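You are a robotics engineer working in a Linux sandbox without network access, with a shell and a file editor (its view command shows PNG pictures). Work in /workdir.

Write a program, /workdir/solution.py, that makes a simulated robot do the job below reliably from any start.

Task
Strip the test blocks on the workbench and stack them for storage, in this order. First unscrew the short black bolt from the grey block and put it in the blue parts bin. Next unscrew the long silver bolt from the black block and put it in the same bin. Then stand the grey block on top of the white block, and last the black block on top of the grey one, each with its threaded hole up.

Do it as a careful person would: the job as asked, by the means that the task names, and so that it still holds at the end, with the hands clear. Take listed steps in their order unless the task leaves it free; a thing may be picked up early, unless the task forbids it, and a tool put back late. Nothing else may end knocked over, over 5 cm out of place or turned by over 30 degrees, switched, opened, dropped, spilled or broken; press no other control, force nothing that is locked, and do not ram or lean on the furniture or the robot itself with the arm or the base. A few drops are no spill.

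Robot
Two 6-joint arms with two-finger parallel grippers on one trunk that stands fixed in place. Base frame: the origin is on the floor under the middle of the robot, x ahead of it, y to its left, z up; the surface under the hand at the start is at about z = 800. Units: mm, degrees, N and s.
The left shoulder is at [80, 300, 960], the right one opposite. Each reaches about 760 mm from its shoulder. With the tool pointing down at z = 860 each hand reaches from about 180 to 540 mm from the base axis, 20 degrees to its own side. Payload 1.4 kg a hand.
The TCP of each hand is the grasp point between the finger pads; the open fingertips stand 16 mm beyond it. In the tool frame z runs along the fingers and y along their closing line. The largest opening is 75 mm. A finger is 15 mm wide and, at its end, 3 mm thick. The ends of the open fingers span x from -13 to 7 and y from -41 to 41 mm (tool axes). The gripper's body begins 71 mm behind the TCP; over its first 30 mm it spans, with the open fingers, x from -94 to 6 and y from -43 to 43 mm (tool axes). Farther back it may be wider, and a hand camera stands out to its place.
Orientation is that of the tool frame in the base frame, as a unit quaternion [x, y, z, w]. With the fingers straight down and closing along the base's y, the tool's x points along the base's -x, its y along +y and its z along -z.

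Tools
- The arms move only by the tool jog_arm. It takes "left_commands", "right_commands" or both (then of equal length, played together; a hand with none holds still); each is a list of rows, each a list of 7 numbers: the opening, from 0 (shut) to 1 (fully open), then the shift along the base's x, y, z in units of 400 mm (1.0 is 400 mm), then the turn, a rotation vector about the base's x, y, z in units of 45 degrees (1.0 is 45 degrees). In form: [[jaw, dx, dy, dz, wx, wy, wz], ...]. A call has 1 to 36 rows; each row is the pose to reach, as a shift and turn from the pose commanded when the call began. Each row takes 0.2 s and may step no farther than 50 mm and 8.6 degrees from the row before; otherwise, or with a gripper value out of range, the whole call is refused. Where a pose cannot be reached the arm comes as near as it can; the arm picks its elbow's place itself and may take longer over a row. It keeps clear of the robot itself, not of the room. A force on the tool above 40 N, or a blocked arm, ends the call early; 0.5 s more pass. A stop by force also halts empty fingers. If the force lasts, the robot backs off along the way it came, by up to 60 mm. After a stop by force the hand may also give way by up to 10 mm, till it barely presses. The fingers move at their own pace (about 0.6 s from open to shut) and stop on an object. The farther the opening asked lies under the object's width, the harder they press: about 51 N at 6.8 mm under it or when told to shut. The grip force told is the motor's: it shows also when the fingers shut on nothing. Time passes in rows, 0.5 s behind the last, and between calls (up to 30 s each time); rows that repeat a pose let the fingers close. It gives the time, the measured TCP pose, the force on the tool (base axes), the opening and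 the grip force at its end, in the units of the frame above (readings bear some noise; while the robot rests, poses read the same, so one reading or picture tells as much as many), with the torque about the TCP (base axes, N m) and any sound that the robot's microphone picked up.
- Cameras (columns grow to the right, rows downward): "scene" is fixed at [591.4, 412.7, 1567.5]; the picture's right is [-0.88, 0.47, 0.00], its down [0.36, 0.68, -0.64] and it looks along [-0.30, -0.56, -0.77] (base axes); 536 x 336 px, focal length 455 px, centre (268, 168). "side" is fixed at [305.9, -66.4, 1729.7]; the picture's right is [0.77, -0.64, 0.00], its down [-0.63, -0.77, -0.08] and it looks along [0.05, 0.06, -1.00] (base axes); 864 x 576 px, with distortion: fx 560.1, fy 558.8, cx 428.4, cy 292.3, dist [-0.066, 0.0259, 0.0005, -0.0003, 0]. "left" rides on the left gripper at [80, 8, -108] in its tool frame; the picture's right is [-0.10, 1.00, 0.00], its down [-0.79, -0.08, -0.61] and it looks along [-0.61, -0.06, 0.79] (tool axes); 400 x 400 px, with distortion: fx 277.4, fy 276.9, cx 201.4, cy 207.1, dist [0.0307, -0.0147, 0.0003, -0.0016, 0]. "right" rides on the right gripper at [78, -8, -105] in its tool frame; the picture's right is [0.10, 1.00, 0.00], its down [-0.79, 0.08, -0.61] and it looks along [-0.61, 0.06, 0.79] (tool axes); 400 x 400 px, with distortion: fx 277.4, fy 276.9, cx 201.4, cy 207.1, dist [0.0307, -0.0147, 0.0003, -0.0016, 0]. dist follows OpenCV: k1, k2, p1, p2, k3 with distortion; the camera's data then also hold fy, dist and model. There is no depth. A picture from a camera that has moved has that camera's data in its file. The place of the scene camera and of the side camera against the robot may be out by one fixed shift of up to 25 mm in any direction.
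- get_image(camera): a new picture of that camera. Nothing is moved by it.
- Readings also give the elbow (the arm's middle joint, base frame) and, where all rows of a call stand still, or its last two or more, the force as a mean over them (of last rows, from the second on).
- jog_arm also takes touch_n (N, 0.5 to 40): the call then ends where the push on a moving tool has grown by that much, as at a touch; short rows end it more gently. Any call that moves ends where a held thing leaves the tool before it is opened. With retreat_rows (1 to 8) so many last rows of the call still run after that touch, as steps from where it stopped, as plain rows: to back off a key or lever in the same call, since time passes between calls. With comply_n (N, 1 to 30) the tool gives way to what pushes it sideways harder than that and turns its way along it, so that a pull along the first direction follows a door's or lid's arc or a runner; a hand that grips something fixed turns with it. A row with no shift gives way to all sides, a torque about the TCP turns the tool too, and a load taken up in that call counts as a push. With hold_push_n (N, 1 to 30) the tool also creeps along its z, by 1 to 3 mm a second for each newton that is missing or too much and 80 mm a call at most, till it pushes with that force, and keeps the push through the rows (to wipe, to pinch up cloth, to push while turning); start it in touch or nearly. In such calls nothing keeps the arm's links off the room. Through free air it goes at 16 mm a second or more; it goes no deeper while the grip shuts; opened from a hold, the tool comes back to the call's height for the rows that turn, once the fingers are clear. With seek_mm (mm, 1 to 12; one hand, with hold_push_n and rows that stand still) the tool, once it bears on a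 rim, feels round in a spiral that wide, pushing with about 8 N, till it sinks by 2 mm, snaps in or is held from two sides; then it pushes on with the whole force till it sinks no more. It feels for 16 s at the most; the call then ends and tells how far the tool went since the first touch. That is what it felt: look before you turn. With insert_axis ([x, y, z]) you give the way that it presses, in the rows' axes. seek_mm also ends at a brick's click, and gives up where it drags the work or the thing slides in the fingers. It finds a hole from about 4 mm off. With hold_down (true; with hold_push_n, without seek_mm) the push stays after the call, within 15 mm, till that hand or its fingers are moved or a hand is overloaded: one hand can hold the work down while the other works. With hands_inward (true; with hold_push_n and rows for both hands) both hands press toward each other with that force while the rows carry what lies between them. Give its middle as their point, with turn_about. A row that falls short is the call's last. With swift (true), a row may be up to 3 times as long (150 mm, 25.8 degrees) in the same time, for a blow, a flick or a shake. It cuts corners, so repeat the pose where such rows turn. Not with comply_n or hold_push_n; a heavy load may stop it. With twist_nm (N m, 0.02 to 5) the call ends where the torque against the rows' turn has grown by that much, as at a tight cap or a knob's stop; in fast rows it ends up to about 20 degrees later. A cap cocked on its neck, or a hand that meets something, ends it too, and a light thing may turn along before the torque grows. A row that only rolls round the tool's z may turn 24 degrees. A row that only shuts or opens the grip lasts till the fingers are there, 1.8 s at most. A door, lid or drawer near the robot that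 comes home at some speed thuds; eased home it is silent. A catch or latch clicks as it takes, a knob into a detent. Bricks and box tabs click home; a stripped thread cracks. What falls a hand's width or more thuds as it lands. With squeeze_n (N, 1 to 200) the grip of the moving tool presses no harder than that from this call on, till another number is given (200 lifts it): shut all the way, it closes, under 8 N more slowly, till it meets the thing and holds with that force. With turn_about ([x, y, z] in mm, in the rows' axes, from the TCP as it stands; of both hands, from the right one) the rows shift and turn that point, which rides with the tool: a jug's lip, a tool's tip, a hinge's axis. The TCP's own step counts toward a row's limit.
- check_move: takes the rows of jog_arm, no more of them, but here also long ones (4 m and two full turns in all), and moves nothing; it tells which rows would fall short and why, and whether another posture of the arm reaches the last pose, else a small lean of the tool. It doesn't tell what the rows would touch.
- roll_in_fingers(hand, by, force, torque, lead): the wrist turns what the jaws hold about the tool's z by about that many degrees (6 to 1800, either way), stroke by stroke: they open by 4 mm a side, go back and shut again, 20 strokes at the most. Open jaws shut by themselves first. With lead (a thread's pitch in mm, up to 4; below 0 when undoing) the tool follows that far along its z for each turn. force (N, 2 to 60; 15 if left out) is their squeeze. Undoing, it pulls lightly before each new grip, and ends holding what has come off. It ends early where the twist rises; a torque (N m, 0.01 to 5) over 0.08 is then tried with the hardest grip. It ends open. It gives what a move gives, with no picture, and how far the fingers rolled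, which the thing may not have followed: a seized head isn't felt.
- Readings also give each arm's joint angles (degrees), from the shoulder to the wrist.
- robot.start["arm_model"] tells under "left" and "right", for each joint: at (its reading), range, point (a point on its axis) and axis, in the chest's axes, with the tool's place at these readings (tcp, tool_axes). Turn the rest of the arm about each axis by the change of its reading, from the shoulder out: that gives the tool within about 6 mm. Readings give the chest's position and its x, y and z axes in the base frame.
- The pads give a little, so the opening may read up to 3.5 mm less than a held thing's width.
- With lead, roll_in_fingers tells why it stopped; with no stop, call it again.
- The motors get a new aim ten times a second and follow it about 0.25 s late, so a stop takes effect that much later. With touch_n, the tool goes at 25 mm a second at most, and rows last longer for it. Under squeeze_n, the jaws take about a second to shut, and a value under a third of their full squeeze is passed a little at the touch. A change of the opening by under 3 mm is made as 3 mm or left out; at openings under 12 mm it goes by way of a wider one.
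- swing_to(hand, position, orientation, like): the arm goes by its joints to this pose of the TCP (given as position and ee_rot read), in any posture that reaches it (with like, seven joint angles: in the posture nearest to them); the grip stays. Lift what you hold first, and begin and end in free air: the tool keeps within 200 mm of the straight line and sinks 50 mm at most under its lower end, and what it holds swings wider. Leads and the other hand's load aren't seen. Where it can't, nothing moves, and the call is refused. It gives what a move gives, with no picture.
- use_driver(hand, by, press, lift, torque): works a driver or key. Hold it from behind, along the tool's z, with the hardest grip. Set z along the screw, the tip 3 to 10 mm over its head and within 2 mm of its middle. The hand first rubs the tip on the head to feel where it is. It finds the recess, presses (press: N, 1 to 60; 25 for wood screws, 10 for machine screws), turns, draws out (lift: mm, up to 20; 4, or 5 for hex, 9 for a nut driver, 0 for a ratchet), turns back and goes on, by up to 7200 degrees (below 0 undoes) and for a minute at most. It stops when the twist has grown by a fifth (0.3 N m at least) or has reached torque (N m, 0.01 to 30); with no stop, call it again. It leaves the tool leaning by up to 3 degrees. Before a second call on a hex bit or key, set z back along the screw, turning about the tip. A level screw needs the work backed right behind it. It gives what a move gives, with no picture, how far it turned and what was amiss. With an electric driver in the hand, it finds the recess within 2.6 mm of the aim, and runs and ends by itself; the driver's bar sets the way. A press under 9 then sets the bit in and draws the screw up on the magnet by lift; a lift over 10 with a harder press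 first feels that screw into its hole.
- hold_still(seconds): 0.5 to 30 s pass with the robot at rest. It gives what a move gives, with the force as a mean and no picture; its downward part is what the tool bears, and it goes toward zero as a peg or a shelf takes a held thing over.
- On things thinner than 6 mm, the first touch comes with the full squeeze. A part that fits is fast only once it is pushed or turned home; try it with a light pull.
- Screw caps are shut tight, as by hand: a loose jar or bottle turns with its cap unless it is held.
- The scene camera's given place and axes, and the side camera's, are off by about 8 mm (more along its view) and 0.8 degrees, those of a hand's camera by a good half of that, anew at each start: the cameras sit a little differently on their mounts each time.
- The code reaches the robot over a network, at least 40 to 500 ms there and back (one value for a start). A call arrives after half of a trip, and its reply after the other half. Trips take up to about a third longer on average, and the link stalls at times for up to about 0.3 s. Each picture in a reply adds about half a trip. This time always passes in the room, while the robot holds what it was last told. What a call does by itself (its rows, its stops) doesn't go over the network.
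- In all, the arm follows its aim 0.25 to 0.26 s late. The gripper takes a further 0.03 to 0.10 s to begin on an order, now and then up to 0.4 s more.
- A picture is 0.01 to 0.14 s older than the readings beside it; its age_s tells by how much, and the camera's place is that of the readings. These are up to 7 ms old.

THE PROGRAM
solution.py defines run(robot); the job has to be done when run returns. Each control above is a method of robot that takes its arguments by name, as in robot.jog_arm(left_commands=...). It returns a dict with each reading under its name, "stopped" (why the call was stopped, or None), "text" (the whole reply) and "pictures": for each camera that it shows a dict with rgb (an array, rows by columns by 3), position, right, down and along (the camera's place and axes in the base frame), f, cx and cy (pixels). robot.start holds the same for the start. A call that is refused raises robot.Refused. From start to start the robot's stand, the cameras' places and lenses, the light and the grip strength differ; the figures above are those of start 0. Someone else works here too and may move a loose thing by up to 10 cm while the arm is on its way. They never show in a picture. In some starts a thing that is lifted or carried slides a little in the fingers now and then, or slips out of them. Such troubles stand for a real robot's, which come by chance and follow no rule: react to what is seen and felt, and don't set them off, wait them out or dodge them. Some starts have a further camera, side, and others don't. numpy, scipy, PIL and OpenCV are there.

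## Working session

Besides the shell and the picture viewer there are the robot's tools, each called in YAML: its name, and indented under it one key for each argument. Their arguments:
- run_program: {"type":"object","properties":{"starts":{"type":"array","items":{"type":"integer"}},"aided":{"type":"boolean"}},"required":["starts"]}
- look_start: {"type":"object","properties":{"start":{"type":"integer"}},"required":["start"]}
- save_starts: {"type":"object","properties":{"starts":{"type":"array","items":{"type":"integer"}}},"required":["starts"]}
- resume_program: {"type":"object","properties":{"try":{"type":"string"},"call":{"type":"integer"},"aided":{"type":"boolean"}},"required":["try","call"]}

Start 0 reads:
clock: 0.0
left_position: [397.8, 302.8, 885.7]
left_ee_rot: [0.0, 1.0, 0.003, 0.002]
left_force: [-0.6, 0.4, 0.1]
left_wrist_torque: [-0.01, -0.01, 0.03]
left_opening: 75.0
left_grip_force: 0.1
left_joint angles: [-0.3, 26.7, 0.0, 93.2, 59.9, 90.3, -0.3]
left_elbow: [198.1, 301.0, 1196.1]
right_position: [396.3, -300.7, 884.4]
right_ee_rot: [0.0, 1.0, 0.003, -0.001]
right_force: [-0.4, 0.4, -0.2]
right_wrist_torque: [0.01, -0.01, 0.02]
right_opening: 75.0
right_grip_force: 0.0
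right_joint angles: [-0.2, 26.7, 0.0, 93.4, 60.0, 89.7, -0.3]
right_elbow: [198.9, -301.1, 1196.0]
chest position: [-0.3, 0.0, 960.1]
chest axes: [[1.0, 0.0, 0.0], [0.0, 1.0, 0.0], [0.0, 0.0, 1.0]]
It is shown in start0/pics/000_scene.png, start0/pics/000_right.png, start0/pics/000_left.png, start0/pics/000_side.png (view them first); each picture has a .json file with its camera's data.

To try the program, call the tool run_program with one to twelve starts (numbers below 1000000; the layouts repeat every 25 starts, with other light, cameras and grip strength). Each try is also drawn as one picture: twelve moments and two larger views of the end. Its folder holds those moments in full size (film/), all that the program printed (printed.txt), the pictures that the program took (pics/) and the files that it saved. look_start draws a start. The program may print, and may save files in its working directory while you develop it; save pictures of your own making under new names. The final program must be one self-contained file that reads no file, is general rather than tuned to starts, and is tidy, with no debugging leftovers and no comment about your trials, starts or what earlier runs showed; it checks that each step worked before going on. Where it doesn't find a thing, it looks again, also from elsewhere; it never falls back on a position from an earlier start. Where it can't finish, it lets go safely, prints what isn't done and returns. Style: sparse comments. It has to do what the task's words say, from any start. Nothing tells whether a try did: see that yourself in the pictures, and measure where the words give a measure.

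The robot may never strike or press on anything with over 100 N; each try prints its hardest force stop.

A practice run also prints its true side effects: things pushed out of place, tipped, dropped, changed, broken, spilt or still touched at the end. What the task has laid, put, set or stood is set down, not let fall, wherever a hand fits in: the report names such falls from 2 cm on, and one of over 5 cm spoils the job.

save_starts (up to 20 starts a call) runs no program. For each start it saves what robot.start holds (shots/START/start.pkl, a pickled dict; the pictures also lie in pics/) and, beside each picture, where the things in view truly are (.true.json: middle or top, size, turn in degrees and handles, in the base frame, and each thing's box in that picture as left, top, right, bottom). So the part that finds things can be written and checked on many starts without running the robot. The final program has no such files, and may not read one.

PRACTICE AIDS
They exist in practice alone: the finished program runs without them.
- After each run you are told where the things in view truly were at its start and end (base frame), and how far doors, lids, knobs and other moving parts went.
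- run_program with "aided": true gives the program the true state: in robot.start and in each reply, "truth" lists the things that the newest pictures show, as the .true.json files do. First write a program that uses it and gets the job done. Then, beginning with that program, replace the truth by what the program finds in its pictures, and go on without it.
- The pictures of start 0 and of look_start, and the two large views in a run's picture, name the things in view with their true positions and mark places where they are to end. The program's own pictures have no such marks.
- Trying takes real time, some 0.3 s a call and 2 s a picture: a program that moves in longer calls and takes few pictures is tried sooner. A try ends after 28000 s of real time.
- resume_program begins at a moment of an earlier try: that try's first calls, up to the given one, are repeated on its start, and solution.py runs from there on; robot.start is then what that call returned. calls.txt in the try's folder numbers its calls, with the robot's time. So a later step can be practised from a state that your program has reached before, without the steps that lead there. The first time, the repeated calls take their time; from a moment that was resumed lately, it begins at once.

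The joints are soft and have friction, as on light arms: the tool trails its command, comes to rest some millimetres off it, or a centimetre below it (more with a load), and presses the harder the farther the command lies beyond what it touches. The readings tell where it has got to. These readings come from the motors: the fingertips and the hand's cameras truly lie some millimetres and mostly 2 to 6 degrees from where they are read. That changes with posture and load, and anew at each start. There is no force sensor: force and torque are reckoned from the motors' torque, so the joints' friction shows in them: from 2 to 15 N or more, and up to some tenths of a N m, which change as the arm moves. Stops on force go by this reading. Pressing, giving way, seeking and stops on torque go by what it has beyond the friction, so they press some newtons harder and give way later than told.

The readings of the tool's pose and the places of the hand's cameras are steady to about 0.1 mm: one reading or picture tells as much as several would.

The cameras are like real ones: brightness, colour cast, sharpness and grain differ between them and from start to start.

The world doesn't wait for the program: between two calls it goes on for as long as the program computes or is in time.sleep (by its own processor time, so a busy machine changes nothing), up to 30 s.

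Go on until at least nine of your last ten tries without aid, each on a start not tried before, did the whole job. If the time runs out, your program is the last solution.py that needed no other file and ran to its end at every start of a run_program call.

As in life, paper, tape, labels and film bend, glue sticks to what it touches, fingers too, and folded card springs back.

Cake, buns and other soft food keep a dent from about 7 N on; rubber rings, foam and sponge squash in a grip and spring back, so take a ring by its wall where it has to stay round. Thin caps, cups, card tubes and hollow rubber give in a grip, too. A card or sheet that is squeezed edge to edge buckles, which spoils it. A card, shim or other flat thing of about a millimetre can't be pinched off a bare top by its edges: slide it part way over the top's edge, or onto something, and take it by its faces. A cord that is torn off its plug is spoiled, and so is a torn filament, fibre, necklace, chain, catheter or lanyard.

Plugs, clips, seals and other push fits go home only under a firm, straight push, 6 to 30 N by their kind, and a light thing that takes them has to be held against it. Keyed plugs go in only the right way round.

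```bash
cd /workdir; ls -laR . | head -50; cat start0/pics/*.json; nproc; free -g; python3 -c "import cv2, scipy, numpy; print(cv2.__version__, scipy.__version__, numpy.__version__)"
```

```text
.:
total 16
drwxr-xr-x  4 agent agent 4096 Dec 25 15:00 .
drwxr-xr-x 22 root  root  4096 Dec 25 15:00 ..
drwxr-xr-x  2 agent agent 4096 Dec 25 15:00 pics
drwxr-xr-x  3 agent agent 4096 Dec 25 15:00 start0

./pics:
total 8
drwxr-xr-x 2 agent agent 4096 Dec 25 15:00 .
drwxr-xr-x 4 agent agent 4096 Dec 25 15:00 ..

./start0:
total 12
drwxr-xr-x 3 agent agent 4096 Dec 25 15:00 .
drwxr-xr-x 4 agent agent 4096 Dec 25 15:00 ..
drwxr-xr-x 2 agent agent 4096 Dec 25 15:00 pics

./start0/pics:
total 1304
drwxr-xr-x 2 agent agent   4096 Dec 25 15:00 .
drwxr-xr-x 3 agent agent   4096 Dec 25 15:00 ..
-rw-r--r-- 1 agent agent    274 Jan  1  1970 000_left.json
-rw-r--r-- 1 agent agent 167337 Jan  1  1970 000_left.png
-rw-r--r-- 1 agent agent    275 Jan  1  1970 000_right.json
-rw-r--r-- 1 agent agent 212252 Jan  1  1970 000_right.png
-rw-r--r-- 1 agent agent    196 Jan  1  1970 000_scene.json
-rw-r--r-- 1 agent agent 278710 Jan  1  1970 000_scene.png
-rw-r--r-- 1 agent agent    273 Jan  1  1970 000_side.json
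-rw-r--r-- 1 agent agent 644293 Jan  1  1970 000_side.png
{"position": [318.5, 310.5, 993.5], "right": [0.0971, 0.9953, 0.0047], "down": [0.7843, -0.0794, 0.6153], "along": [0.6128, -0.056, -0.7883], "f": 277.4, "cx": 201.4, "cy": 207.1, "fy": 276.9, "dist": [0.0307, -0.0147, 0.0003, -0.0016, 0], "model": "radial", "age_s": 0.051}{"position": [318.4, -308.5, 989.1], "right": [-0.0975, 0.9952, 0.0057], "down": [0.7877, 0.0737, 0.6117], "along": [0.6083, 0.0641, -0.7911], "f": 277.4, "cx": 201.4, "cy": 207.1, "fy": 276.9, "dist": [0.0307, -0.0147, 0.0003, -0.0016, 0], "model": "radial", "age_s": 0.023}{"position": [591.4, 412.7, 1567.5], "right": [-0.8848, 0.4661, 0.0], "down": [0.3595, 0.6826, -0.6363], "along": [-0.2965, -0.5629, -0.7715], "f": 455.2, "cx": 268.0, "cy": 168.0, "age_s": 0.102}{"position": [305.9, -66.4, 1729.7], "right": [0.7707, -0.6371, 0.0], "down": [-0.6349, -0.7681, -0.0832], "along": [0.053, 0.0642, -0.9965], "f": 560.1, "cx": 428.4, "cy": 292.3, "fy": 558.8, "dist": [-0.066, 0.0259, 0.0005, -0.0003, 0], "model": "radial", "age_s": 0.066}2
               total        used        free      shared  buff/cache   available
Mem:               3           0           3           0           0           3
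Swap:              0           0           0
4.12.0 1.16.1 2.3.5
```

View /workdir/start0/pics/000_scene.png

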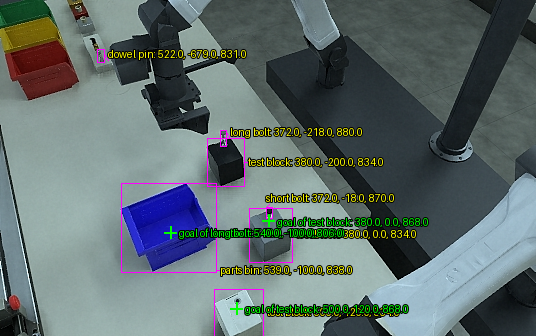

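View /workdir/start0/pics/000_side.png

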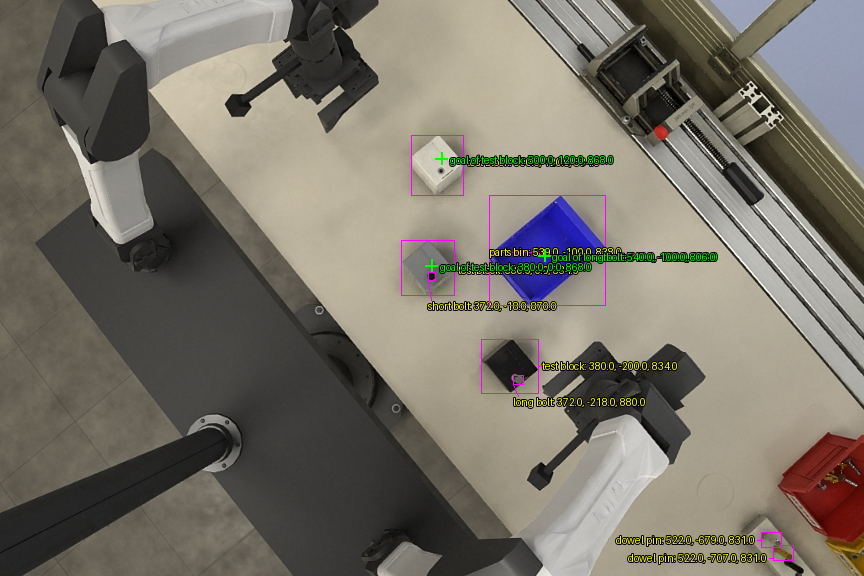

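View /workdir/start0/pics/000_left.png

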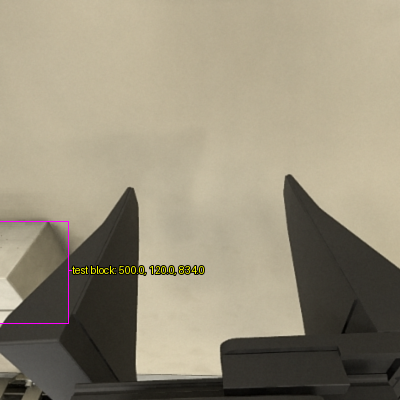

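View /workdir/start0/pics/000_right.png

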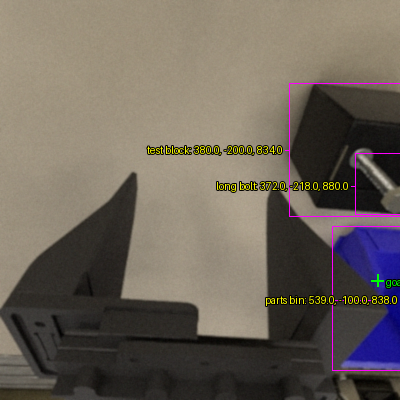

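save_starts:
  starts: [0,1,2,3,4,5,6,7,8,9,10,11,12,13,14,15,16,17,18,19]

```text
shots/0: start.pkl, pics/000_scene.true.json, pics/000_right.true.json, pics/000_left.true.json, pics/000_side.true.json
shots/1: start.pkl, pics/000_scene.true.json, pics/000_right.true.json, pics/000_left.true.json, pics/000_side.true.json
shots/2: start.pkl, pics/000_scene.true.json, pics/000_right.true.json, pics/000_left.true.json, pics/000_side.true.json
shots/3: start.pkl, pics/000_scene.true.json, pics/000_right.true.json, pics/000_left.true.json, pics/000_side.true.json
shots/4: start.pkl, pics/000_scene.true.json, pics/000_right.true.json, pics/000_left.true.json, pics/000_side.true.json
shots/5: start.pkl, pics/000_scene.true.json, pics/000_right.true.json, pics/000_left.true.json, pics/000_side.true.json
shots/6: start.pkl, pics/000_scene.true.json, pics/000_right.true.json, pics/000_left.true.json, pics/000_side.true.json
shots/7: start.pkl, pics/000_scene.true.json, pics/000_right.true.json, pics/000_left.true.json, pics/000_side.true.json
shots/8: start.pkl, pics/000_scene.true.json, pics/000_right.true.json, pics/000_left.true.json, pics/000_side.true.json
shots/9: start.pkl, pics/000_scene.true.json, pics/000_right.true.json, pics/000_left.true.json, pics/000_side.true.json
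shots/10: start.pkl, pics/000_scene.true.json, pics/000_right.true.json, pics/000_left.true.json, pics/000_side.true.json
shots/11: start.pkl, pics/000_scene.true.json, pics/000_right.true.json, pics/000_left.true.json, pics/000_side.true.json
shots/12: start.pkl, pics/000_scene.true.json, pics/000_right.true.json, pics/000_left.true.json, pics/000_side.true.json
shots/13: start.pkl, pics/000_scene.true.json, pics/000_right.true.json, pics/000_left.true.json, pics/000_side.true.json
shots/14: start.pkl, pics/000_scene.true.json, pics/000_right.true.json, pics/000_left.true.json, pics/000_side.true.json
shots/15: start.pkl, pics/000_scene.true.json, pics/000_right.true.json, pics/000_left.true.json, pics/000_side.true.json
shots/16: start.pkl, pics/000_scene.true.json, pics/000_right.true.json, pics/000_left.true.json, pics/000_side.true.json
shots/17: start.pkl, pics/000_scene.true.json, pics/000_right.true.json, pics/000_left.true.json, pics/000_side.true.json
shots/18: start.pkl, pics/000_scene.true.json, pics/000_right.true.json, pics/000_left.true.json, pics/000_side.true.json
shots/19: start.pkl, pics/000_scene.true.json, pics/000_right.true.json, pics/000_left.true.json, pics/000_side.true.json
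```

save_starts:
  starts: [20,21,22,23,24,25,26,27,28,29,30,31,32,33,34,35,36,37,38,39]

```text
shots/20: start.pkl, pics/000_scene.true.json, pics/000_right.true.json, pics/000_left.true.json, pics/000_side.true.json
shots/21: start.pkl, pics/000_scene.true.json, pics/000_right.true.json, pics/000_left.true.json, pics/000_side.true.json
shots/22: start.pkl, pics/000_scene.true.json, pics/000_right.true.json, pics/000_left.true.json, pics/000_side.true.json
shots/23: start.pkl, pics/000_scene.true.json, pics/000_right.true.json, pics/000_left.true.json, pics/000_side.true.json
shots/24: start.pkl, pics/000_scene.true.json, pics/000_right.true.json, pics/000_left.true.json, pics/000_side.true.json
shots/25: start.pkl, pics/000_scene.true.json, pics/000_right.true.json, pics/000_left.true.json, pics/000_side.true.json
shots/26: start.pkl, pics/000_scene.true.json, pics/000_right.true.json, pics/000_left.true.json, pics/000_side.true.json
shots/27: start.pkl, pics/000_scene.true.json, pics/000_right.true.json, pics/000_left.true.json, pics/000_side.true.json
shots/28: start.pkl, pics/000_scene.true.json, pics/000_right.true.json, pics/000_left.true.json, pics/000_side.true.json
shots/29: start.pkl, pics/000_scene.true.json, pics/000_right.true.json, pics/000_left.true.json, pics/000_side.true.json
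shots/30: start.pkl, pics/000_scene.true.json, pics/000_right.true.json, pics/000_left.true.json, pics/000_side.true.json
shots/31: start.pkl, pics/000_scene.true.json, pics/000_right.true.json, pics/000_left.true.json, pics/000_side.true.json
shots/32: start.pkl, pics/000_scene.true.json, pics/000_right.true.json, pics/000_left.true.json, pics/000_side.true.json
shots/33: start.pkl, pics/000_scene.true.json, pics/000_right.true.json, pics/000_left.true.json, pics/000_side.true.json
shots/34: start.pkl, pics/000_scene.true.json, pics/000_right.true.json, pics/000_left.true.json, pics/000_side.true.json
shots/35: start.pkl, pics/000_scene.true.json, pics/000_right.true.json, pics/000_left.true.json, pics/000_side.true.json
shots/36: start.pkl, pics/000_scene.true.json, pics/000_right.true.json, pics/000_left.true.json, pics/000_side.true.json
shots/37: start.pkl, pics/000_scene.true.json, pics/000_right.true.json, pics/000_left.true.json, pics/000_side.true.json
shots/38: start.pkl, pics/000_scene.true.json, pics/000_right.true.json, pics/000_left.true.json, pics/000_side.true.json
shots/39: start.pkl, pics/000_scene.true.json, pics/000_right.true.json, pics/000_left.true.json, pics/000_side.true.json
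```

```bash
cd /workdir; ls -R shots/1; cat shots/0/pics/000_side.true.json; echo; python3 -c "
import pickle
d=pickle.load(open('shots/0/start.pkl','rb'))
for k,v in d.items():
    if k=='pictures':
        for c,p in v.items(): print(c,{kk:(vv if kk!='rgb' else vv.shape) for kk,vv in p.items()})
    else: print(k,repr(v))
"
```

```text
shots/1:
pics
start.pkl

shots/1/pics:
000_left.json
000_left.png
000_left.true.json
000_right.json
000_right.png
000_right.true.json
000_scene.json
000_scene.png
000_scene.true.json
000_side.json
000_side.png
000_side.true.json
{"time_s": 0.0, "things": [{"name": "test block", "centre": [380.0, 0.0, 834.0], "size": [62.0, 56.0, 67.0], "yaw": -90.0, "tilt": 0, "foot_top_z": [800.0, 867.0], "box": [401, 240, 454, 295]}, {"name": "short bolt", "centre": [372.0, -18.0, 870.0], "size": [11.0, 13.0, 30.0], "yaw": -90.0, "tilt": 0, "foot_top_z": [855.0, 885.0], "box": [428, 272, 435, 280]}, {"name": "parts bin", "centre": [539.0, -100.0, 838.0], "size": [105.0, 139.0, 76.0], "yaw": -90.0, "tilt": 0, "foot_top_z": [800.0, 876.0], "box": [489, 195, 605, 305]}, {"name": "test block", "centre": [380.0, -200.0, 834.0], "size": [62.0, 56.0, 67.0], "yaw": -90.0, "tilt": 0, "foot_top_z": [800.0, 867.0], "box": [481, 339, 538, 393]}, {"name": "long bolt", "centre": [372.0, -218.0, 880.0], "size": [11.0, 13.0, 49.0], "yaw": -90.0, "tilt": 0, "foot_top_z": [855.0, 904.0], "box": [513, 375, 523, 384]}, {"name": "test block", "centre": [500.0, 120.0, 834.0], "size": [62.0, 56.0, 67.0], "yaw": -90.0, "tilt": 0, "foot_top_z": [800.0, 867.0], "box": [411, 135, 463, 195]}, {"name": "dowel pin", "centre": [522.0, -679.0, 831.0], "size": [10.0, 10.0, 50.0], "yaw": -90.0, "tilt": 0, "foot_top_z": [806.0, 856.0], "box": [761, 532, 781, 547]}, {"name": "dowel pin",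 "centre": [522.0, -707.0, 831.0], "size": [10.0, 10.0, 50.0], "yaw": -90.0, "tilt": 0, "foot_top_z": [806.0, 856.0], "box": [773, 545, 793, 560]}]}
stopped None
text 'clock: 0.0\nleft_position: [397.8, 302.8, 885.7]\nleft_ee_rot: [0.0, 1.0, 0.003, 0.002]\nleft_force: [-0.6, 0.4, 0.1]\nleft_wrist_torque: [-0.01, -0.01, 0.03]\nleft_opening: 75.0\nleft_grip_force: 0.1\nleft_joint angles: [-0.3, 26.7, 0.0, 93.2, 59.9, 90.3, -0.3]\nleft_elbow: [198.1, 301.0, 1196.1]\nright_position: [396.3, -300.7, 884.4]\nright_ee_rot: [0.0, 1.0, 0.003, -0.001]\nright_force: [-0.4, 0.4, -0.2]\nright_wrist_torque: [0.01, -0.01, 0.02]\nright_opening: 75.0\nright_grip_force: 0.0\nright_joint angles: [-0.2, 26.7, 0.0, 93.4, 60.0, 89.7, -0.3]\nright_elbow: [198.9, -301.1, 1196.0]\nchest position: [-0.3, 0.0, 960.1]\nchest axes: [[1.0, 0.0, 0.0], [0.0, 1.0, 0.0], [0.0, 0.0, 1.0]]'
clock 0.0
left_position [397.8, 302.8, 885.7]
left_ee_rot [0.0, 1.0, 0.003, 0.002]
left_force [-0.6, 0.4, 0.1]
left_wrist_torque [-0.01, -0.01, 0.03]
left_opening 75.0
left_grip_force 0.1
left_joint angles [-0.3, 26.7, 0.0, 93.2, 59.9, 90.3, -0.3]
left_elbow [198.1, 301.0, 1196.1]
right_position [396.3, -300.7, 884.4]
right_ee_rot [0.0, 1.0, 0.003, -0.001]
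right_force [-0.4, 0.4, -0.2]
right_wrist_torque [0.01, -0.01, 0.02]
right_opening 75.0
right_grip_force 0.0
right_joint angles [-0.2, 26.7, 0.0, 93.4, 60.0, 89.7, -0.3]
right_elbow [198.9, -301.1, 1196.0]
chest position [-0.3, 0.0, 960.1]
chest axes [[1.0, 0.0, 0.0], [0.0, 1.0, 0.0], [0.0, 0.0, 1.0]]
scene {'position': array([ 591.4,  412.7, 1567.5]), 'right': array([-0.8848,  0.4661,  0.    ]), 'down': array([ 0.3595,  0.6826, -0.6363]), 'along': array([-0.2965, -0.5629, -0.7715]), 'f': 455.2, 'cx': 268.0, 'cy': 168.0, 'age_s': 0.102, 'rgb': (336, 536, 3)}
right {'position': array([ 318.4, -308.5,  989.1]), 'right': array([-0.0975,  0.9952,  0.0057]), 'down': array([0.7877, 0.0737, 0.6117]), 'along': array([ 0.6083,  0.0641, -0.7911]), 'f': 277.4, 'cx': 201.4, 'cy': 207.1, 'fy': 276.9, 'dist': array([ 0.0307, -0.0147,  0.0003, -0.0016,  0.    ]), 'model': 'radial', 'age_s': 0.023, 'rgb': (400, 400, 3)}
left {'position': array([318.5, 310.5, 993.5]), 'right': array([0.0971, 0.9953, 0.0047]), 'down': array([ 0.7843, -0.0794,  0.6153]), 'along': array([ 0.6128, -0.056 , -0.7883]), 'f': 277.4, 'cx': 201.4, 'cy': 207.1, 'fy': 276.9, 'dist': array([ 0.0307, -0.0147,  0.0003, -0.0016,  0.    ]), 'model': 'radial', 'age_s': 0.051, 'rgb': (400, 400, 3)}
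side {'position': array([ 305.9,  -66.4, 1729.7]), 'right': array([ 0.7707, -0.6371,  0.    ]), 'down': array([-0.6349, -0.7681, -0.0832]), 'along': array([ 0.053 ,  0.0642, -0.9965]), 'f': 560.1, 'cx': 428.4, 'cy': 292.3, 'fy': 558.8, 'dist': array([-0.066 ,  0.0259,  0.0005, -0.0003,  0.    ]), 'model': 'radial', 'age_s': 0.066, 'rgb': (576, 864, 3)}
arm_model {'left': {'at': [-0.33, 26.66, 0.0, 93.16, 59.95, 90.26, -0.31], 'range': [[-148.0, 173.0], [-88.0, 118.0], [0.0, 0.0], [2.0, 175.0], [-88.0, 88.0], [2.0, 178.0], [-118.0, 118.0]], 'point': [[60.0, 300.0, -40.9], [80.0, 300.1, 0.0], [80.0, 300.1, 0.0], [198.5, 300.8, 235.9], [440.9, 302.2, 166.1], [480.7, 302.4, 92.3], [441.3, 302.4, 56.9]], 'axis': [[0.0, 0.0, -1.0], [-0.0058, 1.0, 0.0], [0.0, 0.0, 0.0], [-0.0058, 1.0, 0.0], [-0.0058, 1.0, 0.0], [1.0, 0.0058, 0.004], [-0.004, -0.0045, 1.0]], 'slides': [False, False, False, False, False, False, False], 'tcp': [397.8, 302.9, -74.3], 'tool_axes': [[-1.0, -0.0004, -0.004], [-0.0004, 1.0, 0.0045], [0.004, 0.0045, -1.0]]}, 'right': {'at': [-0.25, 26.72, 0.0, 93.4, 59.96, 89.67, -0.25], 'range': [[-148.0, 173.0], [-88.0, 118.0], [0.0, 0.0], [2.0, 175.0], [-88.0, 88.0], [2.0, 178.0], [-118.0, 118.0]], 'point': [[60.0, -300.0, -40.9], [80.0, -300.1, 0.0], [80.0, -300.1, 0.0], [198.7, -300.6, 235.8], [440.7, -301.6, 164.7], [480.1, -301.8, 90.7], [440.6, -301.4, 55.4]], 'axis': [[0.0, 0.0, 1.0], [0.0043, 1.0, 0.0], [0.0, 0.0, 0.0], [0.0043, 1.0, 0.0], [0.0043, 1.0, 0.0], [-1.0, 0.0043, 0.0015], [-0.0015, 0.0058, -1.0]], 'slides': [False, False, False, False, False, False, False], 'tcp': [396.4, -300.7, -75.5], 'tool_axes': [[-1.0, -0.0001, 0.0015], [-0.0001, 1.0, 0.0058], [-0.0015, 0.0058, -1.0]]}}
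```

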